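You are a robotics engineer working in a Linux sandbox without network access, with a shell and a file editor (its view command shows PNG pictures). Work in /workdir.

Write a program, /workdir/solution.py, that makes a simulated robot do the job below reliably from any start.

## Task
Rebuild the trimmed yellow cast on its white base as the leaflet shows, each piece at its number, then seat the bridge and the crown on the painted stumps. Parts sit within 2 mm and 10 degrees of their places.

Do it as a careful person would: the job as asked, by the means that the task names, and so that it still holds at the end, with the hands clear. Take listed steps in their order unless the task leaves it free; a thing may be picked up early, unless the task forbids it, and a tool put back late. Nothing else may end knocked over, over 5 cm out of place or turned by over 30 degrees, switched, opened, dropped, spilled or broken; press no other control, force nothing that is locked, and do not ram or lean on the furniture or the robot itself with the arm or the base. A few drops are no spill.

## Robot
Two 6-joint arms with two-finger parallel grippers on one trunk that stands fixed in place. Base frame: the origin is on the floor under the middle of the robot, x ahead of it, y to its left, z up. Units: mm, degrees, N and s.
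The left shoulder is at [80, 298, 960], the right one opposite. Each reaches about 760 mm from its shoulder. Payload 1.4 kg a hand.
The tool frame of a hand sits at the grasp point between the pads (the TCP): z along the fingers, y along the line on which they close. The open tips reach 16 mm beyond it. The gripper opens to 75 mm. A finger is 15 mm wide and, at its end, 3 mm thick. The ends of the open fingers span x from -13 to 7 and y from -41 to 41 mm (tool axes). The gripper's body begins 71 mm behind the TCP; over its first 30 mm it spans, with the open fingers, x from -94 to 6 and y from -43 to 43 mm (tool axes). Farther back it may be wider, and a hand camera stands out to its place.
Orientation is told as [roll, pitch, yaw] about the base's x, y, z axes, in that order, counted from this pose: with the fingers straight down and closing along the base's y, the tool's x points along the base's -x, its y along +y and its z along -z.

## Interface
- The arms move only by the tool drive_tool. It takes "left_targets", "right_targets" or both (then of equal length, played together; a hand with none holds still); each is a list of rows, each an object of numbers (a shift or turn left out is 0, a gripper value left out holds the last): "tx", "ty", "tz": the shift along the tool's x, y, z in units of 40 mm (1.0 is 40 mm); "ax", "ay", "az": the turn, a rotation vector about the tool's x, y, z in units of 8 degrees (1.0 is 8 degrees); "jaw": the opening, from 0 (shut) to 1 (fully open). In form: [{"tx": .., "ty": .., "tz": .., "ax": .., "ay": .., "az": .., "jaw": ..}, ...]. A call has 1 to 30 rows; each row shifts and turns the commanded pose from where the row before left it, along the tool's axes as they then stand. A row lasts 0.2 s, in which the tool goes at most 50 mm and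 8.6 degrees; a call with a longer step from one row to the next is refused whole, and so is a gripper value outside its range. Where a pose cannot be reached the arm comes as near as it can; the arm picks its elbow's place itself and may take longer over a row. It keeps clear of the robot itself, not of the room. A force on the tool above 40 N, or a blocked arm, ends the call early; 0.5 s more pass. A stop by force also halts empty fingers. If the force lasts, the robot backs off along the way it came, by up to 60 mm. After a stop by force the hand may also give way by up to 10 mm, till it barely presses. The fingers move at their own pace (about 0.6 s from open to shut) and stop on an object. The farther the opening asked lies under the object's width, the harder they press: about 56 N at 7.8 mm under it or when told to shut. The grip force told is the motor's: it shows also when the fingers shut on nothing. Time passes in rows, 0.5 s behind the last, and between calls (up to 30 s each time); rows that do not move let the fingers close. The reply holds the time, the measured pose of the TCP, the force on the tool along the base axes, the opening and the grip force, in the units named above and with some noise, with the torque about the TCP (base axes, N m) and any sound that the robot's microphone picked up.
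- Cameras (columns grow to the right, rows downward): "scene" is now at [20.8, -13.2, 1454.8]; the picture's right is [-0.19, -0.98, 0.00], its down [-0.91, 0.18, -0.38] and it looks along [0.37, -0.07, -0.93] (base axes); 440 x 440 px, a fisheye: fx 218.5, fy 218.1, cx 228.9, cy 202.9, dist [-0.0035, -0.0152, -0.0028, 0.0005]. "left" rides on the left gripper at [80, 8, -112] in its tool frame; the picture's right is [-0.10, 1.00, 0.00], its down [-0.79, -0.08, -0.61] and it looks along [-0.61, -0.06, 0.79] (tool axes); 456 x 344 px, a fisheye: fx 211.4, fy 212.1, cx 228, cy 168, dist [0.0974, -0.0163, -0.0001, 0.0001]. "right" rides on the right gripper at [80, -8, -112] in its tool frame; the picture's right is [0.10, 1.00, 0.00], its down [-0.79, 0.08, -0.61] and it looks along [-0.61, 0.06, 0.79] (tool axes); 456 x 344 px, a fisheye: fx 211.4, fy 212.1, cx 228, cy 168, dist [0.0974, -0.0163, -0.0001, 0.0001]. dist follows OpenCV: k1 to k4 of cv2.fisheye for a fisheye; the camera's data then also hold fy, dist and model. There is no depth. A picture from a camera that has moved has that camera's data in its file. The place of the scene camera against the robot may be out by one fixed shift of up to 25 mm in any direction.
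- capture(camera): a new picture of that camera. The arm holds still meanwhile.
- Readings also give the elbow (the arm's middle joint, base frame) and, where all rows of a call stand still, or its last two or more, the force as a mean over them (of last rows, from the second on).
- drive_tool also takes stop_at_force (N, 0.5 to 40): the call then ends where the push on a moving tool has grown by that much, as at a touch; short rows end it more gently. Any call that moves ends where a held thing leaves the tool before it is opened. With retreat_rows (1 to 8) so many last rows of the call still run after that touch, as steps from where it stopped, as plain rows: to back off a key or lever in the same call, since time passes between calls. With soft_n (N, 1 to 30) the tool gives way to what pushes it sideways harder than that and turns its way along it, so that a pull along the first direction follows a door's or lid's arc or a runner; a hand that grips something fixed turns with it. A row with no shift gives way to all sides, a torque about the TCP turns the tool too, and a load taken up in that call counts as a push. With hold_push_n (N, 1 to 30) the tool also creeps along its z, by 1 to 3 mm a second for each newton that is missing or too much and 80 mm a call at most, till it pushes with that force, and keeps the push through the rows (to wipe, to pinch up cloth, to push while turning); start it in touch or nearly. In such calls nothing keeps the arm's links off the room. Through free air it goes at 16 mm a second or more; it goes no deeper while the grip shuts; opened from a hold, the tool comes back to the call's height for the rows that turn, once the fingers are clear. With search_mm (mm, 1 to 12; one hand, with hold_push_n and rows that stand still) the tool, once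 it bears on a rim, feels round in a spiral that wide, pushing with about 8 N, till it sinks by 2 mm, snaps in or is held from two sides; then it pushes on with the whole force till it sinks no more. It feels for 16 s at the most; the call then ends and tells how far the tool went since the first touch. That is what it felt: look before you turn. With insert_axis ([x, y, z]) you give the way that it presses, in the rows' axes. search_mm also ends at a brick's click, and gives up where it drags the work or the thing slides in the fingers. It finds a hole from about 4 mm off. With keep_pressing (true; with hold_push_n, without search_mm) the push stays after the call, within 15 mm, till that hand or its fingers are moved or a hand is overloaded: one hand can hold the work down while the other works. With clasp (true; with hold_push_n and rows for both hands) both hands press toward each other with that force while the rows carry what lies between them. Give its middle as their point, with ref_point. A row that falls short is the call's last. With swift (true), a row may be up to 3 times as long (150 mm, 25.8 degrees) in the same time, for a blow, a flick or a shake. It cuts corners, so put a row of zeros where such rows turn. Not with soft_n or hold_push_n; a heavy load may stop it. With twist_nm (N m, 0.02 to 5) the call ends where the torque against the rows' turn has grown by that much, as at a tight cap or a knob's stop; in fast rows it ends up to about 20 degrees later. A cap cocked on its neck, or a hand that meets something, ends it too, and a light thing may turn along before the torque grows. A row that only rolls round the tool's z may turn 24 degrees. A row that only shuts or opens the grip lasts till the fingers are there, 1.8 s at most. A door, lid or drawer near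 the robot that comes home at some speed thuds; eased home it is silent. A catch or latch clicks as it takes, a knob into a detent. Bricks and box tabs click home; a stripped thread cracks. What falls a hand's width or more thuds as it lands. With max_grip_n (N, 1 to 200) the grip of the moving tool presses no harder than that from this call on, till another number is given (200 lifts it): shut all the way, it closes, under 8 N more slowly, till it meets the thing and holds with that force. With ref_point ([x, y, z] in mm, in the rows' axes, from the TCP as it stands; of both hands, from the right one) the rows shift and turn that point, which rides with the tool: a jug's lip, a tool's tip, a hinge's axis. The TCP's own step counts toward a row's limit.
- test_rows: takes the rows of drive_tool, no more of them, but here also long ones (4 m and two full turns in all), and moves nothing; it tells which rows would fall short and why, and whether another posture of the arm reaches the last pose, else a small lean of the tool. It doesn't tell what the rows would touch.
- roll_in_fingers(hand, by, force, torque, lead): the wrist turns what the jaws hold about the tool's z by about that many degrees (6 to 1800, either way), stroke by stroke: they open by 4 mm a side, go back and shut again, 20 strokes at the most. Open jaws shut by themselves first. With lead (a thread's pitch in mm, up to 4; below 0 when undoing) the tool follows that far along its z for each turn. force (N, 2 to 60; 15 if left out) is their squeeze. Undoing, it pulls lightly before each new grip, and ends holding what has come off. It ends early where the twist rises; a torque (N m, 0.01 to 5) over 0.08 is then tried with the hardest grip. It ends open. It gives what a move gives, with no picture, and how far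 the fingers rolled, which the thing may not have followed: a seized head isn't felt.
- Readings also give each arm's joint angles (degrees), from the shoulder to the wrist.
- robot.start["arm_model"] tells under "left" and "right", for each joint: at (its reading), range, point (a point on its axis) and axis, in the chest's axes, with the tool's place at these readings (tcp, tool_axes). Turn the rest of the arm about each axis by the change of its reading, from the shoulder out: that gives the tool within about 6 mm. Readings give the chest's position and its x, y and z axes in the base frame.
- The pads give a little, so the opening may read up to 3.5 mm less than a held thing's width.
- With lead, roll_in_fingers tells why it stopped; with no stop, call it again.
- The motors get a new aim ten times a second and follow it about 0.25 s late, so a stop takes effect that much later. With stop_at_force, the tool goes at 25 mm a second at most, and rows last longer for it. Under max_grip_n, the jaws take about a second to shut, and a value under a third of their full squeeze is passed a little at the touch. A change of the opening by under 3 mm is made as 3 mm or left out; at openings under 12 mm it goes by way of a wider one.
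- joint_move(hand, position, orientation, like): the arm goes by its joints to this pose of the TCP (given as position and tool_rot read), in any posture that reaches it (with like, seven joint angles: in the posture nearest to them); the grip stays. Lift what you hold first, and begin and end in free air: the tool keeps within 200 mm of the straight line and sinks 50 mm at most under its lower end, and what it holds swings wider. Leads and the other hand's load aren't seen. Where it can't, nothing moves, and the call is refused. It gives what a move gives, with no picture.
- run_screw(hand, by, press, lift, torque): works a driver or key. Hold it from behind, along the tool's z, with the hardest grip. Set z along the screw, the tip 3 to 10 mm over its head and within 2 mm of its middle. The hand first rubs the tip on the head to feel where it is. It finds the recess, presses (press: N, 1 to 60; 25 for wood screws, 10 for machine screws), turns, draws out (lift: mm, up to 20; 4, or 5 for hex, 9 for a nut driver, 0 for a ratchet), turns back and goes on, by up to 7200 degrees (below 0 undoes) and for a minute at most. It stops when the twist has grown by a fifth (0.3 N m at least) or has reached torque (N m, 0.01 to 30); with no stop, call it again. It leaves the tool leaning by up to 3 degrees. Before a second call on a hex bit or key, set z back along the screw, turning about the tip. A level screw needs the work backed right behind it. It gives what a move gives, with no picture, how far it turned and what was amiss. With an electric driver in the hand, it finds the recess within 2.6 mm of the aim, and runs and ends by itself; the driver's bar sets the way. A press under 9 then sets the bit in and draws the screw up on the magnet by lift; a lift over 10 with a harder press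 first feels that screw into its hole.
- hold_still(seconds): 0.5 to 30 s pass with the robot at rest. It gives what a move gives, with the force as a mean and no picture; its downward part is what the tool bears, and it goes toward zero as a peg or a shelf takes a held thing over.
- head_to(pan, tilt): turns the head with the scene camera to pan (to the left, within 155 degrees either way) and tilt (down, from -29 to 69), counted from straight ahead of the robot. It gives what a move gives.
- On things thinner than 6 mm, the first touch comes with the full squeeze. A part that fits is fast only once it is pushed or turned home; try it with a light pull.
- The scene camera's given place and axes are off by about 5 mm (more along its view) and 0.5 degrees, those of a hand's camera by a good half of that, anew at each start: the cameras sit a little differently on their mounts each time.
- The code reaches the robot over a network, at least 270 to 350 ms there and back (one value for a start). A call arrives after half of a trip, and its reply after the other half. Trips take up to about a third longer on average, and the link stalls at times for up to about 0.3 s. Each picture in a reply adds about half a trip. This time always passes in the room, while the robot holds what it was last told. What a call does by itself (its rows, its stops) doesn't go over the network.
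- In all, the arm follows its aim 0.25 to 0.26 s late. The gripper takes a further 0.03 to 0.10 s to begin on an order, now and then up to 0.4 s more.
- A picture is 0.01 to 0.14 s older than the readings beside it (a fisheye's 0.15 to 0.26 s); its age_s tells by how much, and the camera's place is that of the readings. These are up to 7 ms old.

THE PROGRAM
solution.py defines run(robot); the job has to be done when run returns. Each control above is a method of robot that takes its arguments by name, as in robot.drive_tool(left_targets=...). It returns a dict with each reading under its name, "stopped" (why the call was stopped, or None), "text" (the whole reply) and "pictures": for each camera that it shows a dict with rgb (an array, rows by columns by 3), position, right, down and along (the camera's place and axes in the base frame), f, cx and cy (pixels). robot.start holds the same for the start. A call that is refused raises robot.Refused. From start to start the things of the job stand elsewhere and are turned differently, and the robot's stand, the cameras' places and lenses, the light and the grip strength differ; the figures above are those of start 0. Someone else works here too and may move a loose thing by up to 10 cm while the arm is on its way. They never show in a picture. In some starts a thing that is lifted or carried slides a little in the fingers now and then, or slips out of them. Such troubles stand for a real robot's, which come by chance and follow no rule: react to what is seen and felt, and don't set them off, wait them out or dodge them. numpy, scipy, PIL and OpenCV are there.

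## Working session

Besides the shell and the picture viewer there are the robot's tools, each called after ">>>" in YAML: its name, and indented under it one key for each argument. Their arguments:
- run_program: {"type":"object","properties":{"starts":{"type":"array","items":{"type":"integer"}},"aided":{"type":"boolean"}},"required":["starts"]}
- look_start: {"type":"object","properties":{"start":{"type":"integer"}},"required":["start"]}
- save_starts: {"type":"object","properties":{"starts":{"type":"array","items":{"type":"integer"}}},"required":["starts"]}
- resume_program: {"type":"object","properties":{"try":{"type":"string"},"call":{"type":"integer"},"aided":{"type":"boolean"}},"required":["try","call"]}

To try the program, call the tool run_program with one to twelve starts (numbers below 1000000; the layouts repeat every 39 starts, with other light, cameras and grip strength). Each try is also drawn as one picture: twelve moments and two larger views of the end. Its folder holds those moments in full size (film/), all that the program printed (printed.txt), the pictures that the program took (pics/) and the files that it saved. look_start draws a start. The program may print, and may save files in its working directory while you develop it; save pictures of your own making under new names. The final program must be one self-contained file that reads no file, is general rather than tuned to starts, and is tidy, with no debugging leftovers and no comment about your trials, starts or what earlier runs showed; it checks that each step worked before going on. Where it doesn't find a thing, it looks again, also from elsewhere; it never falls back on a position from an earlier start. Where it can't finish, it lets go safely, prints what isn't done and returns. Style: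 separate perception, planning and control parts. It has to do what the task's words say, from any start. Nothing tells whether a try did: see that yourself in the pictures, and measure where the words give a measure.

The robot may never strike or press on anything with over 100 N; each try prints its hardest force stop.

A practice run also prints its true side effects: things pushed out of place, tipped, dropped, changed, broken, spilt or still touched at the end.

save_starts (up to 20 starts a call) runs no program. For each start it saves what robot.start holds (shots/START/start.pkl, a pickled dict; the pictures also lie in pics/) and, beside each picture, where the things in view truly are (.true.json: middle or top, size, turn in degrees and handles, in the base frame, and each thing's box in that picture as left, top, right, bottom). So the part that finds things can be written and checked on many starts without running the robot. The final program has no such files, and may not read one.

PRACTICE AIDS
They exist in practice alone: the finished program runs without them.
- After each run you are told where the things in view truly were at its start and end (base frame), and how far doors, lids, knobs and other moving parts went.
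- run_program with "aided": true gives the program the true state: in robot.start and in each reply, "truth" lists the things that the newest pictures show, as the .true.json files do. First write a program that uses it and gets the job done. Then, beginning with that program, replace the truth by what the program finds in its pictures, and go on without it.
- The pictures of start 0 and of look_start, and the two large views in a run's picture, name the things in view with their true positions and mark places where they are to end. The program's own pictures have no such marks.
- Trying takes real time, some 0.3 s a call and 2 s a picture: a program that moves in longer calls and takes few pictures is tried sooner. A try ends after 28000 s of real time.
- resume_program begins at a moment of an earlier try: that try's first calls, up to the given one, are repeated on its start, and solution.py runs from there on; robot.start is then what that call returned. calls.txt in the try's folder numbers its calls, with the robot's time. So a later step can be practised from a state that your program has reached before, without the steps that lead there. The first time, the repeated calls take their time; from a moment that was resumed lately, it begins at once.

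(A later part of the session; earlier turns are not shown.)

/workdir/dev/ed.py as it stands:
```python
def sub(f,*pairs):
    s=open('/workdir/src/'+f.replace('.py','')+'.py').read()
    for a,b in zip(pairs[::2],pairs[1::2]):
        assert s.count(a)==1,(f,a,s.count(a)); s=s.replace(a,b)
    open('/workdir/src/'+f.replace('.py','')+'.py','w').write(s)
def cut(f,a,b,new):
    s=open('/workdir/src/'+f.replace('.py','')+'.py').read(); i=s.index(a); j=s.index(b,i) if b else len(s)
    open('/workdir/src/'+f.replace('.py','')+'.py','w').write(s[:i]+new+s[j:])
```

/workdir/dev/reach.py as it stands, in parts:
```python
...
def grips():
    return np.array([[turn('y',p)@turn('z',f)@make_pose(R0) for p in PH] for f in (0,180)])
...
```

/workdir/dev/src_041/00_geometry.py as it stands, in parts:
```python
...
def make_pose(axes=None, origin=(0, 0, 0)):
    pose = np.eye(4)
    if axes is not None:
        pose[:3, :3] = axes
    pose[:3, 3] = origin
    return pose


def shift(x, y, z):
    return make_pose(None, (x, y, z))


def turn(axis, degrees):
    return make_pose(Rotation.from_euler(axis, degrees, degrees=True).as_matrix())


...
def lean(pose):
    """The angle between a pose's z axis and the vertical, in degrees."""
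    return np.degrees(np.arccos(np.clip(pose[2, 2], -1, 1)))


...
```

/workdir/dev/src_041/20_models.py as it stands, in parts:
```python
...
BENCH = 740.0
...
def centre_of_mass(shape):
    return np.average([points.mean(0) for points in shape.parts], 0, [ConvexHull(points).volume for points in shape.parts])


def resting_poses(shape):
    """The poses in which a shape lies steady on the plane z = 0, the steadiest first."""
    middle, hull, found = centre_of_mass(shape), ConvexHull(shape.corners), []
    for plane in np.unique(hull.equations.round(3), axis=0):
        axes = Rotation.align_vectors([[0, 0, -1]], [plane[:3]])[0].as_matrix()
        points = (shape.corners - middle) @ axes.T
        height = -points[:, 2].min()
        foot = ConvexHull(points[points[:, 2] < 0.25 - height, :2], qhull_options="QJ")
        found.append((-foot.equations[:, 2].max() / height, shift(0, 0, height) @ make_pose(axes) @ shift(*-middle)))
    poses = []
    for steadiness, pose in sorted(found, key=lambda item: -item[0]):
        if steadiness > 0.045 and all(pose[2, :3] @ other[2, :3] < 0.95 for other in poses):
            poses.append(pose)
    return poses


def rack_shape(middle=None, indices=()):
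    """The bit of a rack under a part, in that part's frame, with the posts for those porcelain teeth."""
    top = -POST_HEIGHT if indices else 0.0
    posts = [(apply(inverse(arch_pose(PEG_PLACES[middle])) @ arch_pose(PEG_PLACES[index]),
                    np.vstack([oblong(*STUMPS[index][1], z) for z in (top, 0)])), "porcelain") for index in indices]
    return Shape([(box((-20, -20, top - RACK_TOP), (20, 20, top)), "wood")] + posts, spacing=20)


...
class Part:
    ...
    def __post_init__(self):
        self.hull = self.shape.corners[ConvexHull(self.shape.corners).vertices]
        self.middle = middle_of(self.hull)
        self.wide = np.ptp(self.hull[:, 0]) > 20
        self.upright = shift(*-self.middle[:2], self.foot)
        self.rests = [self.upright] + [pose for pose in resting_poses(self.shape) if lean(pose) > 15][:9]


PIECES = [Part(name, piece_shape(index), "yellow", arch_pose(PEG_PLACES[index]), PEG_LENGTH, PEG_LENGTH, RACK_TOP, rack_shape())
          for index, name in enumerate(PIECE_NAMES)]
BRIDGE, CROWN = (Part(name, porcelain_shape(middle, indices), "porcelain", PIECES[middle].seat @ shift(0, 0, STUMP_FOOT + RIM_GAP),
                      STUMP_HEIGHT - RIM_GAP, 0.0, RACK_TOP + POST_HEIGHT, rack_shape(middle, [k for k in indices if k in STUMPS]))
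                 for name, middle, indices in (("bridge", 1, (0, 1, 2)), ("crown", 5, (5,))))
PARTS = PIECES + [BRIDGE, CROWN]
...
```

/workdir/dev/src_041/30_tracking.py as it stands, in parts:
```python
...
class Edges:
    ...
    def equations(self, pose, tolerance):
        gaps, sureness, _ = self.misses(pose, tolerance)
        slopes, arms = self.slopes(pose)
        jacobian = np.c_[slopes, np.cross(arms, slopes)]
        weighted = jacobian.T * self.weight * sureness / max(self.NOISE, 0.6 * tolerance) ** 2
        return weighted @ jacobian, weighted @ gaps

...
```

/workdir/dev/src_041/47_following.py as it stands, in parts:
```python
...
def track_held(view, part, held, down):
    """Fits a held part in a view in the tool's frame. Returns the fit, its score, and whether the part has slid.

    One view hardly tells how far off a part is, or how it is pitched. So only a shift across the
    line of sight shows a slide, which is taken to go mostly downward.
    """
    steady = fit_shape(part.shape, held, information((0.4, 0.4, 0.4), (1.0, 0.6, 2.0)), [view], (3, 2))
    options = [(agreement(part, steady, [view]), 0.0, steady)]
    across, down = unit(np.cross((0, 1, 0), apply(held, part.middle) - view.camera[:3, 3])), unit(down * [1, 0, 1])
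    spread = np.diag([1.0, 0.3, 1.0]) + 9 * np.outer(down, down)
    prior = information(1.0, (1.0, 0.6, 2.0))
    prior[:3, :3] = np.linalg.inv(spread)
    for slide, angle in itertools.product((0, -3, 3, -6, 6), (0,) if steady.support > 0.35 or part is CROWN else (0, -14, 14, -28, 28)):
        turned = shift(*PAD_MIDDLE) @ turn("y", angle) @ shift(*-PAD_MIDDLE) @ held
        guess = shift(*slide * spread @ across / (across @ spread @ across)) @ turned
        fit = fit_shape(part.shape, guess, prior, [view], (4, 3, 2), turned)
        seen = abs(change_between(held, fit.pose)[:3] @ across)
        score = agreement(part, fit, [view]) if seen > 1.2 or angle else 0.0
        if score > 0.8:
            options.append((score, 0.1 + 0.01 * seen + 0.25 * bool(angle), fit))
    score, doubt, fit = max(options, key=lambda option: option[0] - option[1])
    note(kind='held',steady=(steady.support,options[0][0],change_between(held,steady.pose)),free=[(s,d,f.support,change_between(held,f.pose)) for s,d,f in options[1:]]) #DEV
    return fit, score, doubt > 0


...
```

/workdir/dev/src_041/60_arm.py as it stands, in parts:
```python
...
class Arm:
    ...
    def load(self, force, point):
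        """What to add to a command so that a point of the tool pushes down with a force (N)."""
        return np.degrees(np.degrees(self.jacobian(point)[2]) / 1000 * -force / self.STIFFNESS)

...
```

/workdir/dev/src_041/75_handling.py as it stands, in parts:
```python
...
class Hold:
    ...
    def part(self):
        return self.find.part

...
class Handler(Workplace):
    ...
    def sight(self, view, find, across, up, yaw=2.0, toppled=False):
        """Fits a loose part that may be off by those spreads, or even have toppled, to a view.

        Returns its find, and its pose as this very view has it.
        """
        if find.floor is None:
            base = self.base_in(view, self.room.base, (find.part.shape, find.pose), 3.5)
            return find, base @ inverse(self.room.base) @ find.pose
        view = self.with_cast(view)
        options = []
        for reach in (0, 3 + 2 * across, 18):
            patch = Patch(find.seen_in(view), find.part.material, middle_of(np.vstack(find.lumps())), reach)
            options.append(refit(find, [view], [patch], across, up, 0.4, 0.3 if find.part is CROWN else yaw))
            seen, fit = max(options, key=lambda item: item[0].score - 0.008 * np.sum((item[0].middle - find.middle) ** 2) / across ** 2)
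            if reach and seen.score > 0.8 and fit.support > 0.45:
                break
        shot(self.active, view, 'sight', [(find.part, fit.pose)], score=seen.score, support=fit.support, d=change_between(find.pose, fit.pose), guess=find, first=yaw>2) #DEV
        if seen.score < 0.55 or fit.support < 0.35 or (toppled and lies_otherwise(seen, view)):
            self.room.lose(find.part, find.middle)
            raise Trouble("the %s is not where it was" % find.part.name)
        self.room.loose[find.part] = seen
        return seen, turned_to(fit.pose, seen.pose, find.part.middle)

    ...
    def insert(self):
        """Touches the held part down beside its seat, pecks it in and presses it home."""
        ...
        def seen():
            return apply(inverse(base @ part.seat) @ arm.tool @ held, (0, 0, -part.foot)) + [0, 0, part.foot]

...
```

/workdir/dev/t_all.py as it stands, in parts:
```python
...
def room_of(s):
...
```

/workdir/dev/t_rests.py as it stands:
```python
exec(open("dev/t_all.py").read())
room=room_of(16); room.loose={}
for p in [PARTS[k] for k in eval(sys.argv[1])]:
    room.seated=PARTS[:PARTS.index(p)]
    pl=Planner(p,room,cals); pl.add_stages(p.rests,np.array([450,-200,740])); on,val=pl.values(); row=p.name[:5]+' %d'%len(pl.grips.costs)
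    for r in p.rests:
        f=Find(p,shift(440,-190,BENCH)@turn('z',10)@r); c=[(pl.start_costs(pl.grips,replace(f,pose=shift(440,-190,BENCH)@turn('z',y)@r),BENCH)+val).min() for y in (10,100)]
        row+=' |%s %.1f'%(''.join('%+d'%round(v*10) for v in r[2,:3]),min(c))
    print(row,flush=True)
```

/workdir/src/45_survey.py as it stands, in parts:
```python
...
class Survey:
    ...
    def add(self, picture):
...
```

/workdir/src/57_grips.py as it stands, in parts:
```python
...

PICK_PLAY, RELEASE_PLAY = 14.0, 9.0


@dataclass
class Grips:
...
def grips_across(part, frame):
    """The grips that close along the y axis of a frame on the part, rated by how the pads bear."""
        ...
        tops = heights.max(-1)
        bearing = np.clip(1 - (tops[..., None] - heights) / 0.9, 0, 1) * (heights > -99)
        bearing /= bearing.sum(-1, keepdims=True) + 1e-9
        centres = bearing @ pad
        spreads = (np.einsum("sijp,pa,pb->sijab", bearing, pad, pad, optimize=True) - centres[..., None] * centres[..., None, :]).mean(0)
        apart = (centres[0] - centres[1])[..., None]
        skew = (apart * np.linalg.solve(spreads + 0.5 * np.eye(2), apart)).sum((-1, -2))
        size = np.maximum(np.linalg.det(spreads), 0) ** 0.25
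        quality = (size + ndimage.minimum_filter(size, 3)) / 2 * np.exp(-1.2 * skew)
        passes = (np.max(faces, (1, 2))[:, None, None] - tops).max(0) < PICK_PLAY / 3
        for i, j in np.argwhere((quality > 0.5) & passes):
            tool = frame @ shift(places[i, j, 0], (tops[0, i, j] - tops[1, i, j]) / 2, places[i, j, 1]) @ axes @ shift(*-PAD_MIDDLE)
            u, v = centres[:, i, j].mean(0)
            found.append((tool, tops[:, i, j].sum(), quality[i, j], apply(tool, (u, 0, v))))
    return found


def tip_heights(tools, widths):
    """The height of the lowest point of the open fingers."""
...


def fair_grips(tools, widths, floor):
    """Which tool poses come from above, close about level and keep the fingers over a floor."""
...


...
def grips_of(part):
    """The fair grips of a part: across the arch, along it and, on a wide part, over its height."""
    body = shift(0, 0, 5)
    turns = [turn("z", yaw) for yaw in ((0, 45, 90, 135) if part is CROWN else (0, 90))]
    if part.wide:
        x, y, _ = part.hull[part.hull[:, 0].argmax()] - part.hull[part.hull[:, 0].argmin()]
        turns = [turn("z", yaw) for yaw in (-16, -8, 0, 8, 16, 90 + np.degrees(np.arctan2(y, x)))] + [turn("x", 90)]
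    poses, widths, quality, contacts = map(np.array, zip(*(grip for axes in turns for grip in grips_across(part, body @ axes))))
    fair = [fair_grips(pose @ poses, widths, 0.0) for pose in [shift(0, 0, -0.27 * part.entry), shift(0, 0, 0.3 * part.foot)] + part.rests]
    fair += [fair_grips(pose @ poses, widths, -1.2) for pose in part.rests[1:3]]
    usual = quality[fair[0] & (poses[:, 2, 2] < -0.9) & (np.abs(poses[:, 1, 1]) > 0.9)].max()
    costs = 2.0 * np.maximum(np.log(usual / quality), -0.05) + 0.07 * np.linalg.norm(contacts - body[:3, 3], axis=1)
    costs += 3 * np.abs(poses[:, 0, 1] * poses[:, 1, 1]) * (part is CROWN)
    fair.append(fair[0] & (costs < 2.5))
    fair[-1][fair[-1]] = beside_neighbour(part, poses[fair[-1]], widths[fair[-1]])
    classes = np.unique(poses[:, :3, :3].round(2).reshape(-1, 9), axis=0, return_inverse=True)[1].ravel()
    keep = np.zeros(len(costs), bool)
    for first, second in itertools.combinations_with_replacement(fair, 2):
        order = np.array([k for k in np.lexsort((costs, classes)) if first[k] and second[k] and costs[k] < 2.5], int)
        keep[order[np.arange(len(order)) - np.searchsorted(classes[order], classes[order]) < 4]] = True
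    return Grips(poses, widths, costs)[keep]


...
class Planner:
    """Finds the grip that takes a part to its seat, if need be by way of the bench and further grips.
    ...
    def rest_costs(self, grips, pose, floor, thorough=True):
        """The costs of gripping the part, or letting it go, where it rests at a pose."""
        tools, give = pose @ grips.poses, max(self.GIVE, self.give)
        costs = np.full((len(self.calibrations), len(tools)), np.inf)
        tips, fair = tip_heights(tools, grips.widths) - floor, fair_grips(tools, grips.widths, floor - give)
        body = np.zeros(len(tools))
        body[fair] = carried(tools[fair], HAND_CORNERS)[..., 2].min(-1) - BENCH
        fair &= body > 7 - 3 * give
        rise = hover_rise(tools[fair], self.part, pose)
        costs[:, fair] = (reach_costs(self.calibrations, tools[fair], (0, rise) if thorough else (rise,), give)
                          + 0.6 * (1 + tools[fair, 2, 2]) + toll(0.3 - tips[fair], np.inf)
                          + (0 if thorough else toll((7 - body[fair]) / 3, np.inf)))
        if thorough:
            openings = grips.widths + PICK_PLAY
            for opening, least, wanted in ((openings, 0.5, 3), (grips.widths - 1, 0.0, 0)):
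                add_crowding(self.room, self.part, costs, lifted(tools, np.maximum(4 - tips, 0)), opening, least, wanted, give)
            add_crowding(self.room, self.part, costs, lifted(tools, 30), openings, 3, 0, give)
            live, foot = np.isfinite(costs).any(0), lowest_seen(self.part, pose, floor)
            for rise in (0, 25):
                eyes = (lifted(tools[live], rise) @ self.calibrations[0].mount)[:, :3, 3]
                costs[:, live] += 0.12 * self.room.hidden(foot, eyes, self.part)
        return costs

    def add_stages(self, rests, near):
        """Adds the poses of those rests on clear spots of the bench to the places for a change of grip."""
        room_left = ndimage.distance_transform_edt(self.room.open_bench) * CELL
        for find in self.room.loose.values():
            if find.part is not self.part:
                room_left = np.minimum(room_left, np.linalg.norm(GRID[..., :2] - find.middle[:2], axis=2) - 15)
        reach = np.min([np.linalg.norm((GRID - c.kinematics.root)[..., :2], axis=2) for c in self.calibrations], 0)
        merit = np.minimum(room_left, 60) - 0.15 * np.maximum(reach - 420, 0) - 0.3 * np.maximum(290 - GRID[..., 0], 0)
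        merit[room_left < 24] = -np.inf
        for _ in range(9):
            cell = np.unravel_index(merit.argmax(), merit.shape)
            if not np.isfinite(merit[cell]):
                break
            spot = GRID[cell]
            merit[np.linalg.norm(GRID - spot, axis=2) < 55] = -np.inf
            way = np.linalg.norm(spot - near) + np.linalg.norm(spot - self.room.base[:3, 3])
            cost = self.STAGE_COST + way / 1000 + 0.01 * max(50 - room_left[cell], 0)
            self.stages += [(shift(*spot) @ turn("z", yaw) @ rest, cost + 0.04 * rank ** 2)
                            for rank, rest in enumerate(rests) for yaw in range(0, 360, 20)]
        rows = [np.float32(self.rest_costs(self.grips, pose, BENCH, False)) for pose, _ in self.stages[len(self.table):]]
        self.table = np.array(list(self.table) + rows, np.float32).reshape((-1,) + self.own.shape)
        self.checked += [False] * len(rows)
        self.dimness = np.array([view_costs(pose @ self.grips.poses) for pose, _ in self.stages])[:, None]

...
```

```bash
cd /workdir && python - <<'E'
import sys; sys.path.insert(0,'dev')
from ed import *
sub('47_following',
'''        if score > 0.8:
            options''','''        if score > 0.8 and (part in PIECES or fit.support > max(0.78, steady.support + 0.2)):
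            options''',
'''    line of sight shows a slide, which is taken to go mostly downward.
''','''    line of sight shows a slide, which is taken to go mostly downward. Porcelain looks like the
    base behind it, so its slide has to show in its edges too.
''')
sub('75_handling','if seen.score < 0.55 or fit.support < 0.35 or','if seen.score < 0.55 or fit.support < (0.2 if seen.score > 0.8 else 0.35) or')
# molar rests
E
python - <<'E'
exec(open("/workdir/dev/env.py").read())
for P in (PIECES[6],PIECES[1],PIECES[0],PIECES[3],PIECES[4]):
    shape=P.shape
    middle, hull, found = centre_of_mass(shape), ConvexHull(shape.corners), []
    for plane in np.unique(hull.equations.round(3), axis=0):
        axes = Rotation.align_vectors([[0, 0, -1]], [plane[:3]])[0].as_matrix()
        points = (shape.corners - middle) @ axes.T
        height = -points[:, 2].min()
        foot = ConvexHull(points[points[:, 2] < 0.25 - height, :2], qhull_options="QJ")
        found.append((-foot.equations[:, 2].max() / height,height,-plane[:3]))
    out=[]
    for s,h,n in sorted(found,key=lambda x:-x[0]):
        if s>-0.02 and all(n@o[2]<0.995 for o in out): out.append((s,h,n))
    print(P.name,middle.round(1),[(round(s,2),round(h,1),round(np.degrees(np.arccos(n[2]))),n[:2].round(1).tolist()) for s,h,n in out])
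E
```

```text
molar piece [-0.1  0.1  9.9] [(np.float64(1.3), np.float64(4.7), 90, [-1.0, -0.0]), (np.float64(1.13), np.float64(4.6), 90, [1.0, -0.1]), (np.float64(0.27), np.float64(6.8), 105, [-0.0, -1.0]), (np.float64(0.25), np.float64(10.9), 180, [-0.0, 0.0]), (np.float64(0.24), np.float64(6.8), 104, [0.0, 1.0]), (np.float64(0.05), np.float64(19.7), 0, [-0.0, 0.0]), (np.float64(-0.0), np.float64(7.0), 90, [-0.0, -1.0]), (np.float64(-0.0), np.float64(7.0), 90, [0.0, 1.0])]
gap piece [-0.   0.2  6.2] [(np.float64(1.23), np.float64(5.1), 90, [-1.0, -0.1]), (np.float64(1.23), np.float64(5.1), 90, [1.0, -0.1]), (np.float64(0.52), np.float64(7.0), 90, [-0.0, 1.0]), (np.float64(0.52), np.float64(7.0), 90, [0.0, -1.0]), (np.float64(0.4), np.float64(6.2), 180, [-0.0, -0.0]), (np.float64(0.15), np.float64(6.6), 150, [-0.0, 0.5]), (np.float64(0.14), np.float64(6.7), 150, [0.0, -0.5]), (np.float64(0.07), np.float64(16.0), 0, [-0.0, -0.0])]
red die [-0.   0.1  7.2] [(np.float64(1.33), np.float64(4.6), 90, [-1.0, -0.1]), (np.float64(1.33), np.float64(4.6), 90, [1.0, -0.0]), (np.float64(0.46), np.float64(7.0), 90, [-0.0, 1.0]), (np.float64(0.46), np.float64(7.0), 90, [0.0, -1.0]), (np.float64(0.2), np.float64(10.7), 180, [0.0, 0.0]), (np.float64(0.13), np.float64(7.6), 122, [-0.0, -0.8]), (np.float64(0.11), np.float64(7.6), 121, [-0.0, 0.9]), (np.float64(0.06), np.float64(17.0), 0, [0.0, 0.0])]
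short front piece [-0.2  1.1  9.2] [(np.float64(0.3), np.float64(11.3), 90, [0.9, -0.4]), (np.float64(0.2), np.float64(11.1), 90, [-0.8, -0.6]), (np.float64(0.19), np.float64(7.8), 112, [0.0, -0.9]), (np.float64(0.09), np.float64(12.0), 175, [0.1, 0.1]), (np.float64(0.09), np.float64(7.5), 119, [-0.1, 0.9]), (np.float64(0.09), np.float64(19.0), 0, [-0.0, -0.0]), (np.float64(0.08), np.float64(8.2), 90, [0.1, 1.0]), (np.float64(0.08), np.float64(8.2), 90, [-0.2, 1.0]), (np.float64(0.08), np.float64(8.2), 90, [0.0, -1.0]), (np.float64(0.05), np.float64(14.5), 48, [0.7, -0.3]), (np.float64(0.03), np.float64(7.6), 118, [0.1, 0.9]), (np.float64(0.01), np.float64(14.8), 114, [-0.9, 0.0]), (np.float64(0.01), np.float64(11.6), 165, [0.1, -0.2]), (np.float64(0.01), np.float64(14.4), 50, [-0.6, -0.4]), (np.float64(0.0), np.float64(12.2), 166, [0.2, 0.2]), (np.float64(-0.02), np.float64(12.0), 175, [0.0, -0.1])]
long front piece [0.2 1.5 9.4] [(np.float64(0.39), np.float64(8.4), 114, [-0.0, -0.9]), (np.float64(0.2), np.float64(11.3), 172, [-0.1, -0.1]), (np.float64(0.16), np.float64(11.4), 175, [-0.1, 0.0]), (np.float64(0.15), np.float64(14.6), 90, [-0.9, -0.4]), (np.float64(0.15), np.float64(7.9), 113, [0.0, 0.9]), (np.float64(0.11), np.float64(16.4), 38, [-0.6, -0.3]), (np.float64(0.07), np.float64(11.6), 169, [-0.1, 0.2]), (np.float64(0.07), np.float64(19.2), 0, [-0.0, 0.0]), (np.float64(0.05), np.float64(8.5), 90, [0.0, 1.0]), (np.float64(0.05), np.float64(8.9), 90, [-0.0, -1.0]), (np.float64(0.0), np.float64(18.1), 114, [0.9, -0.1]), (np.float64(-0.0), np.float64(14.8), 99, [-0.8, -0.5]), (np.float64(-0.01), np.float64(8.0), 118, [0.1, 0.9])]
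```

```bash
cd /workdir && python - <<'E' | cut -c1-250
import glob,json,collections
T=collections.defaultdict(collections.Counter)
for d in glob.glob('runs/0[34]*_start*'):
    seen=set()
    for f in sorted(glob.glob(d+'/pics/*.true.json'))[::4]:
        for t in json.load(open(f))['things']:
            if t.get('foot_top_z',[0])[0]<741.5 and t['tilt']>20 and ('piece' in t['name'] or 'die' in t['name'] or 'crown' in t['name'] or 'bridge' in t['name']):
                k=(t['name'],round(t['tilt']/2)*2,tuple(round(c/8) for c in t['centre'][:2]))
                if k not in seen: seen.add(k); T[t['name']][k[1]]+=1
for n,c in T.items(): print(n,sorted(c.items()))
E
```

```text
(no output)
```

```bash
cd /workdir && cat dev/t_put2.py | cut -c1-260; ls runs/041_start12 runs/041_start12/pics | head -20 | tr '\n' ' '; sed -n 32,34p dev/harness.py | cut -c200-700
```

```text
exec(open("dev/env.py").read())
for d in sorted(sum([glob.glob('runs/%s*'%a) for a in sys.argv[1:]],[])):
    L=pickle.load(open(d+'/log.pkl','rb')); S=[e for e in L if e['kind']=='shot' and e['parts'] and e.get('truth')]
    lines=open(d+'/say.txt').read().splitlines(); bad={int(l.split()[0]) for l in lines if len(l.split())==1}; out=[]
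    for l in lines:
        a=l.split()
        if len(a)>1 and a[1]=='put':
            c=int(a[0]); h=[e for e in S if e['call']<c][-1]; p=h['parts'][0][0]; n=[e for e in S if c<e['call']<c+16 and e['what']=='sight']
            tr=lambda e:[t['tilt'] for t in e['truth'] if p.name in t['name']]
            flag=any(c<b<c+14 for b in bad); now=tr(n[0]) if n else []
            wrong=bool(now) and abs(now[0]-int(a[2]))>12
            out.append('%s%s'%(p.name[:3],a[2])+('[%d t%d held%s now%s %s]'%(c,np.degrees(np.arcsin(h['tool'][2,0])),tr(h),now,'F'*flag) if flag or wrong else ''))
    print(d[5:],' '.join(out)[:420])
runs/041_start12: calls.txt ck_0.pkl ck_1.pkl ck_2.pkl ck_3.pkl ck_4.pkl ck_5.pkl ck_6.pkl ck_7.pkl ck_8.pkl ck_9.pkl film film.png log.pkl pics printed.txt say.txt solution.py  
rts,focal=p.focal,centre=p.centre,dist=p.distortion,truth=PROXY.last.get('truth'),**k)
```

```bash
cd /workdir && python - <<'E' | cut -c1-250
exec(open("dev/env.py").read())
import collections
T=collections.defaultdict(collections.Counter)
for d in glob.glob('runs/0[34]*_start*'):
    seen=set()
    try: L=pickle.load(open(d+'/log.pkl','rb'))
    except Exception: continue
    for e in L:
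        if e['kind']=='shot' and e.get('truth') and e['what']=='sight':
          for t in e['truth']:
            if t['centre'][2]<758 and t['tilt']>20 and any(p.name in t['name'] for p in PARTS):
                k=(t['name'],round(t['tilt']/2)*2,tuple(round(c/8) for c in t['centre'][:2]))
                if k not in seen: seen.add(k); T[t['name']][k[1]]+=1
for n,c in T.items(): print(n,sorted(c.items()))
E
```

```text
molar piece [(90, 56)]
blue die [(90, 5)]
porcelain crown [(90, 5), (116, 1), (172, 2), (176, 2)]
gap piece [(90, 10), (148, 2), (180, 6)]
red die [(90, 5)]
long front piece [(90, 4), (92, 1), (116, 5)]
green die [(90, 1)]
```

```bash
cd /workdir && python dev/t_put2.py 041 040 039 | cut -c1-420
```

```text
Traceback (most recent call last):
  File "/workdir/dev/t_put2.py", line 3, in <module>
    L=pickle.load(open(d+'/log.pkl','rb')); S=[e for e in L if e['kind']=='shot' and e['parts'] and e.get('truth')]
                  ~~~~^^^^^^^^^^^^^^^^^^^
FileNotFoundError: [Errno 2] No such file or directory: 'runs/039_start0/log.pkl'
```

```bash
cd /workdir && python dev/t_put2.py 041 040 | cut -c1-420
```

```text
040_start1 gap0 lon2
040_start11 red0 gap0 gre0[443 t-29 held[1] now[0] F]
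040_start12 red0 gap0
040_start14 lon2
040_start16 blu0[349 t1 held[2] now[90] F] blu90[438 t7 held[90] now[90] F] blu0 mol90 mol0
040_start3 red0 gap0 blu0 lon2 gre0 mol0
040_start7 gap0 blu0 mol90 mol0 bri0 bri0
040_start9 gre0
041_start1 red0 red90 red0 gap90 gap0 lon2 gre0 mol90 mol0[695 t-53 held[1] now[90] F] mol0 cro0
041_start11 red0 gap0 blu0 sho2 gre0 mol0 bri0
041_start12 red0 gap0 mol90 mol0[489 t-52 held[1] now[90] F] mol105[540 t-24 held[90] now[90] ] mol180[570 t-45 held[165] now[90] F] mol104[627 t-1 held[90] now[90] ] mol180[655 t-45 held[167] now[90] F] mol0 cro0
041_start13 mol0[362 t43 held[3] now[90] F] mol90[411 t35 held[89] now[90] F] mol0
041_start14 lon90[404 t23 held[91] now[116] F] lon90 lon90
041_start15 red0 gap0[209 t-30 held[1] now[180] F] gap180 gap150 gap90 gap90 gap0[380 t-53 held[13] now[180] F] gap150[429 t13 held[151] now[180] ] gap90 gap90 gap0 mol90 mol0 bri0 cro0
041_start16 
041_start19 gap0 mol90 mol0
041_start3 blu0 gre0 mol0 cro0
041_start9 mol90 mol0 cro0[574 t0 held[2] now[0] F] cro65[636 t-32 held[68] now[172] ] cro0[665 t-45 held[121] now[115] F] cro65[713 t-48 held[65] now[175] F] cro180[765 t-44 held[110] now[90] F] cro65[811 t10 held[92] now[90] F] cro0[909 t-22 held[90] now[90] F] cro65[969 t-48 held[92] now[90] F]
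```

```bash
cd /workdir && python - <<'E' | cut -c1-900
exec(open("/workdir/dev/env.py").read())
for P in (PIECES[6],BRIDGE,CROWN):
    shape=P.shape
    middle, hull, found = centre_of_mass(shape), ConvexHull(shape.corners), []
    for plane in np.unique(hull.equations.round(3), axis=0):
        axes = Rotation.align_vectors([[0, 0, -1]], [plane[:3]])[0].as_matrix()
        points = (shape.corners - middle) @ axes.T
        height = -points[:, 2].min()
        foot = ConvexHull(points[points[:, 2] < 0.25 - height, :2], qhull_options="QJ")
        found.append((-foot.equations[:, 2].max() / height,foot.volume,-plane[:3]))
    out=[]
    for s,h,n in sorted(found,key=lambda x:-x[0]):
        if s>-0.02 and all(n@o[2]<0.98 for o in out): out.append((s,h,n))
    print(P.name,middle.round(1),' '.join('%.2f/%d/%d%s'%(s,h,np.degrees(np.arccos(n[2])),n[:2].round(1).tolist()) for s,h,n in out))
E
```

```text
molar piece [-0.1  0.1  9.9] 1.30/224/90[-1.0, -0.0] 1.13/203/90[1.0, -0.1] 0.27/62/104[-0.0, -1.0] 0.25/29/180[-0.0, 0.0] 0.24/69/103[0.0, 1.0] 0.05/12/0[-0.0, 0.0] -0.00/84/90[-0.0, -1.0] -0.00/98/90[0.0, 1.0]
bridge [-2.2  0.5  4.8] 1.36/191/180[0.0, 0.0] 0.81/202/0[0.0, 0.0] 0.25/32/55[-0.1, 0.8] 0.24/48/112[-0.0, -0.9] 0.13/26/116[0.1, 0.9] 0.10/54/93[-0.0, -1.0] 0.09/29/93[0.1, 1.0] 0.08/9/86[1.0, -0.1] 0.07/17/71[0.9, -0.1] 0.06/16/75[-1.0, -0.2] -0.00/16/72[0.1, 0.9] -0.01/6/87[-1.0, -0.2]
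crown [-0.  -0.   4.5] 1.61/58/180[0.0, 0.0] 0.81/53/0[0.0, -0.0] 0.19/7/105[-1.0, 0.0] 0.19/7/105[1.0, 0.0] 0.18/7/111[0.0, 0.9] 0.18/7/111[-0.0, -0.9] 0.16/17/64[0.0, 0.9] 0.16/17/64[-0.0, -0.9] 0.12/4/110[-0.4, 0.8] 0.12/4/110[0.4, 0.8] 0.12/4/110[-0.4, -0.8] 0.12/4/110[0.4, -0.8] 0.12/4/108[-0.8, 0.4] 0.12/4/108[0.8, 0.4] 0.12/4/108[-0.8, -0.4] 0.12/4/108[0.8, -0.4] 0.11/18/67[0.9, 0.0] 0.11/18/67[-0.9, 0.0] 0.04/6/92[1.0, -0.0] 0.04/6/92[-1.0, 0.0] 0.02/4/93[0.9, 0.4] 0.02/4/93[-0.9, 0.4] 0.02/4/93[0.9, -0.4] 0.02/4/93[-0.9, -0.4]
```

```bash
cd /workdir && python - <<'E'
import sys; sys.path.insert(0,'dev')
from ed import *
cut('20_models','def resting_poses','def rack_shape','''def resting_poses(shape):
    """The poses in which a shape lies on the plane z = 0, the steadiest first. Of near ones, the squarest counts."""
    middle, hull, found = centre_of_mass(shape), ConvexHull(shape.corners), []
    for plane in np.unique(hull.equations.round(3), axis=0):
        axes = Rotation.align_vectors([[0, 0, -1]], [plane[:3]])[0].as_matrix()
        points = (shape.corners - middle) @ axes.T
        height = -points[:, 2].min()
        foot = ConvexHull(points[points[:, 2] < 0.25 - height, :2], qhull_options="QJ")
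        steadiness, square = -foot.equations[:, 2].max() / height, np.abs(plane[:3]).max() > 0.98
        if steadiness > (-0.02 if square else 0.045):
            found.append((square, steadiness, shift(0, 0, height) @ make_pose(axes) @ shift(*-middle)))
    poses = []
    for _, steadiness, pose in sorted(found, key=lambda item: item[:2], reverse=True):
        if all(pose[2, :3] @ other[2, :3] < 0.95 for _, other in poses):
            poses.append((steadiness, pose))
    return [pose for _, pose in sorted(poses, key=lambda item: -item[0])]


''')
E
python - <<'E' | cut -c1-400
exec(open("/workdir/dev/env.py").read())
for p in PARTS:
    print(p.name,' '.join('%d%s'%(lean(r),r[2,:2].round(1).tolist()) for r in resting_poses(p.shape)))
E
```

```text
red die 90[-1.0, -0.1] 89[1.0, -0.0] 90[-0.0, 1.0] 90[0.0, -1.0] 180[-0.0, 0.0] 122[0.0, -0.8] 120[0.0, 0.9] 0[0.0, 0.0]
gap piece 90[-1.0, -0.1] 90[1.0, -0.1] 90[-0.0, 1.0] 90[0.0, -1.0] 180[-0.0, 0.0] 149[-0.0, 0.5] 149[0.0, -0.5] 0[0.0, 0.0]
blue die 90[-1.0, -0.1] 90[1.0, -0.1] 90[-0.0, 1.0] 89[0.0, -1.0] 124[0.0, -0.8] 180[-0.0, 0.0] 123[0.0, 0.8] 0[0.0, 0.0]
short front piece 89[0.9, -0.4] 89[-0.8, -0.6] 112[0.0, -0.9] 175[0.1, 0.1] 119[-0.1, 0.9] 0[0.0, 0.0] 90[0.1, 1.0] 90[0.0, -1.0] 48[0.7, -0.3]
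long front piece 114[-0.0, -0.9] 171[-0.1, -0.1] 90[-0.9, -0.4] 113[0.0, 0.9] 38[-0.6, -0.3] 0[0.0, 0.0] 90[0.0, 1.0] 90[-0.0, -1.0]
green die 90[1.0, -0.1] 90[-1.0, -0.1] 90[0.0, 1.0] 90[-0.0, -1.0] 180[-0.0, 0.0] 122[0.0, -0.8] 120[0.0, 0.9] 0[0.0, 0.0]
molar piece 90[-1.0, -0.0] 90[1.0, -0.1] 180[-0.0, 0.0] 0[0.0, 0.0] 90[-0.0, -1.0] 90[0.0, 1.0]
bridge 179[0.0, 0.0] 0[0.0, 0.0] 55[-0.1, 0.8] 112[-0.0, -0.9] 116[0.1, 0.9] 93[-0.0, -1.0] 93[0.1, 1.0] 86[1.0, -0.1] 87[-1.0, -0.2]
crown 180[-0.0, 0.0] 0[0.0, 0.0] 111[0.0, 0.9] 111[0.0, -0.9] 64[0.0, 0.9] 64[0.0, -0.9] 110[-0.4, 0.8] 110[0.4, 0.8] 110[-0.4, -0.8] 110[0.4, -0.8] 108[-0.8, 0.4] 108[0.8, 0.4] 108[-0.8, -0.4] 108[0.8, -0.4] 67[0.9, 0.0] 67[-0.9, 0.0] 92[1.0, 0.0] 92[-1.0, 0.0]
```

```bash
cd /workdir && python - <<'E'
import sys; sys.path.insert(0,'dev')
from ed import *
sub('20_models','''        self.rests = [self.upright] + [pose for pose in resting_poses(self.shape) if lean(pose) > 15][:9]
''','''        rests = [pose for pose in resting_poses(self.shape) if lean(pose) > 15]
        if self.material == "porcelain":
            rests = [pose for pose in rests if lean(pose) > 80 and np.abs(pose[2, :2]).min() < 0.2]
        self.rests = [self.upright] + rests
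''')
sub('57_grips','''cost + 0.04 * rank ** 2)
                            for rank, rest''','''cost + 0.02 * rank ** 2 + 1.5 * (lean(rest) > 135 or 15 < lean(rest) < 80))
                            for rank, rest''',
'''        quality = (size + ndimage.minimum_filter(size, 3)) / 2 * np.exp(-1.2 * skew)
''','''        cliff = tops.sum(0) - ndimage.minimum_filter(tops.sum(0), 5, mode="nearest")
        quality = (size + ndimage.minimum_filter(size, 3)) / 2 * np.exp(-1.2 * skew - 0.4 * np.clip(cliff - 0.5, 0, 3))
''',
'costs[:, live] += 0.12 * self.room.hidden','costs[:, live] += 0.3 * self.room.hidden')
E
(timeout 550 python dev/t_rests.py "range(9)" > dev/o1.txt 2>&1 &); timeout 550 python dev/t_all.py "range(0,20,2)" 2>&1 | cut -c1-220; cat dev/o1.txt | cut -c1-250
```

```text
[1959, 2063, 1991, 3074, 1807, 1975, 1929, 3902, 2045] 66
0 red: gap:0/0.6/2 blu:0/0.6/2 sho:0/0.2/3 lon:-22/1.0/6 gre:7/0.6/2 mol:S-7/0.6/2 bri:7/-0.1/2 cro:
2 red:-7/0.1/9 gap:7/0.7/1 blu:-22/0.8/2 sho:-7/0.8/3 lon:-7/0.7/3 gre:-7/0.7/2 mol:S0/0.6/2 bri:0/0.2/2 cro:
4 red:-37/0.3/9 gap:S0/0.4/1 blu: sho:0/0.2/3 lon:S0/0.4/4 gre:S-7/0.7/2 mol:S-7/0.6/2 bri:7/-0.1/2 cro:
6 red:0/0.1/8 gap:S0/0.4/1 blu:-7/0.8/1 sho:0/0.2/3 lon:7/0.4/1 gre:-7/0.7/2 mol:S-7/0.6/2 bri:7/-0.1/2 cro:
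8 red:-22/0.2/9 gap:S-22/0.9/2 blu:-22/0.9/2 sho:S-14/1.0/3 lon:S0/0.4/4 gre:0/0.5/2 mol:LS0/0.6/2 bri:S-22/0.5/3 cro:
10 red:0/0.1/8 gap:S0/0.4/1 blu:-14/0.6/1 sho:-7/0.6/3 lon:-14/0.7/3 gre:S-7/0.6/2 mol:LS-7/0.6/2 bri:0/0.0/2 cro:
12 red:S0/0.1/8 gap:S-22/0.9/2 blu:-7/0.8/1 sho:0/0.2/3 lon:-14/0.6/5 gre:-14/0.8/2 mol:LS-22/0.8/2 bri:-14/0.4/2 cro:
14 red:-14/0.2/9 gap:-22/0.8/2 blu:22/0.7/2 sho:-14/1.0/4 lon:S-29/1.0/5 gre:S-22/0.8/2 mol:S-22/0.8/2 bri:0/0.0/2 cro:
16 red: gap:-7/0.6/2 blu:S-7/1.0/2 sho:0/0.2/3 lon:-7/0.9/5 gre:-7/0.8/2 mol:S0/0.6/2 bri:0/0.2/2 cro:
18 red:0/0.1/8 gap:0/0.6/2 blu:-7/0.8/1 sho:0/0.2/3 lon:-14/0.6/5 gre:0/0.5/2 mol:S-7/0.6/2 bri:7/-0.1/2 cro:
red d 1959 |+0+0+10 0.1 |-10-1+0 9.6 |+10+0+0 6.1 |+0+10+0 4.6 |+0-10+0 6.2 |+0+0-10 9.9 |+0-8-5 8.3 |+0+9-5 8.1
gap p 2063 |+0+0+10 0.8 |-10-1+0 10.3 |+10-1+0 7.1 |+0+10+0 5.7 |+0-10+0 6.9 |+0+0-10 13.0 |+0+5-9 9.4 |+0-5-9 9.7
blue  1991 |+0+0+10 1.1 |-10-1+0 13.5 |+10-1+0 9.2 |+0+10+0 5.5 |+0-10+0 7.2 |+0-8-6 9.4 |+0+0-10 11.0 |+0+8-5 9.0
short 3074 |+0+0+10 0.2 |+9-4+0 9.1 |-8-6+0 13.6 |+0-9-4 13.7 |+1+1-10 21.0 |-1+9-5 23.3 |+1+10+0 inf |+0-10+0 7.7 |+7-3+7 1.6
long  1807 |+0+0+10 1.0 |+0-9-4 13.9 |-1-1-10 15.1 |-9-4+0 9.8 |+0+9-4 14.2 |-6-3+8 4.5 |+0+10+0 11.4 |+0-10+0 8.6
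green 1975 |+0+0+10 0.5 |+10-1+0 6.8 |-10-1+0 10.2 |+0+10+0 5.4 |+0-10+0 6.6 |+0+0-10 12.2 |+0-8-5 9.1 |+0+9-5 8.9
molar 1929 |+0+0+10 0.6 |-10+0+0 9.8 |+10-1+0 6.5 |+0+0-10 10.5 |+0-10+0 6.7 |+0+10+0 4.9
bridg 3902 |+0+0+10 0.5 |+0+0-10 12.6 |+0-9-4 9.4 |+1+9-4 15.9 |+0-10-1 8.5 |+1+10-1 15.4 |+10-1+1 5.9 |-10-2+0 7.3
crown 2045 |+0+0+10 0.5 |+0+0-10 inf |+0+9-4 inf |+0-9-4 inf |+10+0-1 inf |-10+0-1 inf
```

```bash
cd /workdir && cat > dev/t_cr.py <<'E'
exec(open("dev/t_all.py").read())
P=PARTS[int(sys.argv[1])]
g=grips_of(P); print(len(g.costs))
room=room_of(16); room.loose={}; room.seated=PARTS[:PARTS.index(P)]
pl=Planner(P,room,cals)
F=np.array([np.min([pl.rest_costs(g,shift(440,-190,BENCH)@turn('z',y)@r,BENCH).min(0) for y in range(0,360,45)],0) for r in P.rests]+[pl.finish.min(0)])
for a in range(len(F)):
    print(('%3d%s'%(lean(P.rests[a]),P.rests[a][2,:2].round(1)) if a<len(P.rests) else 'seat').ljust(16),' '.join('%5.1f'%(F[a]+F[b]+g.costs).min() for b in range(len(F))))
E
python dev/t_cr.py 8; sed -i 's/- 0.4 \* np.clip(cliff - 0.5, 0, 3))/- 0.0 * np.clip(cliff - 0.5, 0, 3))/' src/57_grips.py;  python dev/t_cr.py 8; sed -i 's/- 0.0 \* np.clip(cliff - 0.5, 0, 3))/- 0.4 * np.clip(cliff - 0.5, 0, 3))/' src/57_grips.py
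```

```text
2045
  0[0. 0.]        -0.0   inf   inf   inf   inf   inf   0.5
180[-0.  0.]       inf  -0.0   1.1   1.1   4.4   4.4   inf
111[0.  0.9]       inf   1.1  -0.0   inf   inf   inf   inf
111[ 0.  -0.9]     inf   1.1   inf  -0.0   inf   inf   inf
 92[1. 0.]         inf   4.4   inf   inf   0.0   inf   inf
 92[-1.  0.]       inf   4.4   inf   inf   inf   0.0   inf
seat               0.5   inf   inf   inf   inf   inf   0.8
2291
  0[0. 0.]        -0.0   inf   inf   inf   inf   inf   0.5
180[-0.  0.]       inf  -0.0   0.9   0.9   2.3   2.3   inf
111[0.  0.9]       inf   0.9  -0.0   inf   inf   inf   inf
111[ 0.  -0.9]     inf   0.9   inf  -0.0   inf   inf   inf
 92[1. 0.]         inf   2.3   inf   inf   0.0   inf   inf
 92[-1.  0.]       inf   2.3   inf   inf   inf   0.0   inf
seat               0.5   inf   inf   inf   inf   inf   0.8
```

```bash
cd /workdir && python - <<'E'
import sys; sys.path.insert(0,'dev')
from ed import *
sub('57_grips','''PICK_PLAY, RELEASE_PLAY = 14.0, 9.0
''','''PICK_PLAY, RELEASE_PLAY = 14.0, 9.0
# Porcelain is squat enough to stay upright if the fingertips reach that far under it as it is set down.
OVERREACH = 3.0
''',
'''    fair += [fair_grips(pose @ poses, widths, -1.2) for pose in part.rests[1:3]]
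''','''    fair += [fair_grips(pose @ poses, widths, -1.2) for pose in part.rests[1:3]]
    fair += [fair_grips(poses, widths, -OVERREACH)] * (part not in PIECES)
''',
'''        tips, fair = tip_heights(tools, grips.widths) - floor, fair_grips(tools, grips.widths, floor - give)
''','''        under = max(give, OVERREACH * (self.part not in PIECES and lean(pose) < 1))
        tips, fair = tip_heights(tools, grips.widths) - floor, fair_grips(tools, grips.widths, floor - under)
''')
E
python dev/t_cr.py 8; python dev/t_cr.py 7; python dev/t_cr.py 3
```

```text
2451
  0[0. 0.]        -0.0   inf   inf   inf   inf   inf   0.5
180[-0.  0.]       inf  -0.0   1.1   1.1   4.4   4.4   inf
111[0.  0.9]       inf   1.1  -0.0   inf   inf   inf   inf
111[ 0.  -0.9]     inf   1.1   inf  -0.0   inf   inf   inf
 92[1. 0.]         inf   4.4   inf   inf   0.0   inf   inf
 92[-1.  0.]       inf   4.4   inf   inf   inf   0.0   inf
seat               0.5   inf   inf   inf   inf   inf   0.8
4265
  0[0. 0.]        -0.0   inf   inf   inf   inf   inf   2.0   2.4   0.5
179[0. 0.]         inf   0.0   1.4   1.8   4.0   5.8   2.7   4.0   inf
112[-0.  -0.9]     inf   1.4   0.2   inf   0.4   inf   6.6   2.3   inf
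116[0.1 0.9]       inf   1.8   inf   0.3   inf   0.6   inf   inf   inf
 93[-0. -1.]       inf   4.0   0.4   inf   0.0   inf   1.0   0.8   inf
 93[0.1 1. ]       inf   5.8   inf   0.6   inf   0.0   2.3   inf   inf
 86[ 1.  -0.1]     2.0   2.7   6.6   inf   1.0   2.3  -0.0   inf   4.2
 87[-1.  -0.2]     2.4   4.0   2.3   inf   0.8   inf   inf  -0.0   3.1
seat               0.5   inf   inf   inf   inf   inf   4.2   3.1   0.5
3074
  0[0. 0.]        -0.0   5.4   inf   inf   inf   inf   inf   3.0   0.3   0.2
 89[ 0.9 -0.4]     5.4   1.5   inf   inf   5.5   inf   inf   1.9   2.1   inf
 89[-0.8 -0.6]     inf   inf   1.2   inf   inf   inf   inf   1.7   inf   inf
112[ 0.  -0.9]     inf   inf   inf   1.7   2.3   inf   inf   1.8   inf   inf
175[0.1 0.1]       inf   5.5   inf   2.3  -0.0   1.9   inf   6.6   inf   inf
119[-0.1  0.9]     inf   inf   inf   inf   1.9   1.8   inf   inf   inf   inf
 90[0.1 1. ]       inf   inf   inf   inf   inf   inf   1.3   inf   inf   inf
 90[ 0. -1.]       3.0   1.9   1.7   1.8   6.6   inf   inf   1.2   inf   inf
 48[ 0.7 -0.3]     0.3   2.1   inf   inf   inf   inf   inf   inf   0.2   0.4
seat               0.2   inf   inf   inf   inf   inf   inf   inf   0.4   0.2
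```

```bash
cd /workdir && grep -h "Trouble" runs/03[5-9]*/printed.txt runs/04*/printed.txt | sed 's/the [a-z]* \(die\|piece\|front piece\)/PIECE/; s/the \(bridge\|crown\)/PORC/' | cut -c1-70 | sort | uniq -c | sort -rn | head -20; grep -l "left the fingers\|leaves\|slip" runs/0[34]*/printed.txt | tr '\n' ' '; grep -c slid runs/04*/say.txt | tr '\n' ' '; cat runs/04*/say.txt | grep -c " pick "
```

```text
     53 Trouble: PIECE is not where it was
     41 Trouble: no grip takes PIECE to its seat
     19 Trouble: PORC is not where it was
     13 Trouble: no clear way for the left arm
     10 Trouble: no grip takes PORC to its seat
      8 Trouble: no clear way for the right arm
      7 Trouble: the fingers do not hold PIECE as meant
      7 Trouble: PORC does not go in
      4 Trouble: PIECE does not go in
      3 Trouble: the right arm was stopped: stopped in row 4 (right hand): the
      3 Trouble: the fingers do not get to PIECE
      2 Trouble: the right arm was stopped: stopped in row 9 (right hand): the
      2 Trouble: the right arm was stopped: stopped in row 7 (right hand): the
      2 Trouble: the fingers do not get to PORC
      2 Trouble: PORC has been moved
      2 Trouble: PIECE has been moved
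      1 Trouble: the right arm was stopped: stopped in row 8 (right hand): the
      1 Trouble: the right arm was stopped: stopped in row 6 (right hand): the
      1 Trouble: the right arm was stopped: stopped in row 1 (right hand): the
      1 Trouble: the left camera does not see the base well
runs/040_start1/say.txt:0 runs/040_start11/say.txt:1 runs/040_start12/say.txt:0 runs/040_start14/say.txt:0 runs/040_start16/say.txt:0 runs/040_start3/say.txt:0 runs/040_start7/say.txt:0 runs/040_start9/say.txt:0 runs/041_start1/say.txt:2 runs/041_start11/say.txt:1 runs/041_start12/say.txt:1 runs/041_start13/say.txt:0 runs/041_start14/say.txt:1 runs/041_start15/say.txt:0 runs/041_start16/say.txt:0 runs/041_start19/say.txt:0 runs/041_start3/say.txt:0 runs/041_start9/say.txt:2 228
```

```bash
cd /workdir && python - <<'E' | cut -c1-200
exec(open("/workdir/dev/env.py").read())
for P,yaws in ((CROWN,(0,90)),(BRIDGE,(90,93,87))):
  for yaw in yaws:
    poses, widths, quality, contacts = map(np.array, zip(*grips_across(P, shift(0,0,5)@turn('z',yaw))))
    print(P.name,yaw,len(poses),quality.max().round(2))
    for r in P.rests[2:]:
        ok=fair_grips(r@poses,widths,-0.5)
        for lim in (0.75,0.55,0.3):
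            k=ok&(poses[:,2,2]<-lim)
            if k.any():
                h=tip_heights(poses[k],widths[k]); print('  ',round(lean(r)),r[2,:2].round(1),lim,[(t,quality[k][h>t].max().round(2)) for t in (0,-1.5,-3,-5) if (h>t).any()])
E
```

```text
crown 0 23838 1.38
   93 [1. 0.] 0.75 [(-1.5, np.float64(0.59)), (-3, np.float64(1.17)), (-5, np.float64(1.25))]
   93 [1. 0.] 0.55 [(-1.5, np.float64(0.67)), (-3, np.float64(1.17)), (-5, np.float64(1.25))]
   93 [1. 0.] 0.3 [(0, np.float64(0.72)), (-1.5, np.float64(0.94)), (-3, np.float64(1.17)), (-5, np.float64(1.27))]
   93 [-1.  0.] 0.75 [(-1.5, np.float64(0.59)), (-3, np.float64(1.17)), (-5, np.float64(1.25))]
   93 [-1.  0.] 0.55 [(-1.5, np.float64(0.67)), (-3, np.float64(1.17)), (-5, np.float64(1.25))]
   93 [-1.  0.] 0.3 [(0, np.float64(0.72)), (-1.5, np.float64(0.94)), (-3, np.float64(1.17)), (-5, np.float64(1.27))]
crown 90 25356 1.54
   112 [0.  0.9] 0.3 [(-5, np.float64(1.05))]
   112 [ 0.  -0.9] 0.3 [(-5, np.float64(1.05))]
bridge 90 25308 1.54
   112 [-0.  -0.9] 0.3 []
   117 [0.1 0.9] 0.3 []
   93 [-0. -1.] 0.75 [(-3, np.float64(1.32)), (-5, np.float64(1.41))]
   93 [-0. -1.] 0.55 [(-3, np.float64(1.32)), (-5, np.float64(1.43))]
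   93 [-0. -1.] 0.3 [(0, np.float64(0.85)), (-1.5, np.float64(1.02)), (-3, np.float64(1.32)), (-5, np.float64(1.43))]
   93 [0.1 1. ] 0.75 [(-1.5, np.float64(0.51)), (-3, np.float64(1.0)), (-5, np.float64(1.0))]
   93 [0.1 1. ] 0.55 [(-1.5, np.float64(0.51)), (-3, np.float64(1.0)), (-5, np.float64(1.18))]
   93 [0.1 1. ] 0.3 [(0, np.float64(0.86)), (-1.5, np.float64(0.88)), (-3, np.float64(1.09)), (-5, np.float64(1.23))]
bridge 93 24310 1.29
   112 [-0.  -0.9] 0.3 []
   117 [0.1 0.9] 0.3 []
   93 [-0. -1.] 0.75 [(-3, np.float64(0.75)), (-5, np.float64(0.93))]
   93 [-0. -1.] 0.55 [(-3, np.float64(0.75)), (-5, np.float64(0.98))]
   93 [-0. -1.] 0.3 [(-3, np.float64(0.8)), (-5, np.float64(1.14))]
   93 [0.1 1. ] 0.75 [(-3, np.float64(0.67)), (-5, np.float64(0.79))]
   93 [0.1 1. ] 0.55 [(-3, np.float64(0.67)), (-5, np.float64(0.83))]
   93 [0.1 1. ] 0.3 [(-3, np.float64(0.67)), (-5, np.float64(0.87))]
bridge 87 24120 1.4
   112 [-0.  -0.9] 0.3 []
   117 [0.1 0.9] 0.3 []
   93 [-0. -1.] 0.75 [(-1.5, np.float64(0.58)), (-3, np.float64(1.07)), (-5, np.float64(1.2))]
   93 [-0. -1.] 0.55 [(-1.5, np.float64(0.58)), (-3, np.float64(1.07)), (-5, np.float64(1.2))]
   93 [-0. -1.] 0.3 [(0, np.float64(0.92)), (-1.5, np.float64(0.95)), (-3, np.float64(1.14)), (-5, np.float64(1.21))]
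   93 [0.1 1. ] 0.75 [(-1.5, np.float64(0.72)), (-3, np.float64(1.14)), (-5, np.float64(1.26))]
   93 [0.1 1. ] 0.55 [(0, np.float64(0.52)), (-1.5, np.float64(0.72)), (-3, np.float64(1.14)), (-5, np.float64(1.26))]
   93 [0.1 1. ] 0.3 [(0, np.float64(1.11)), (-1.5, np.float64(1.16)), (-3, np.float64(1.2)), (-5, np.float64(1.27))]
```

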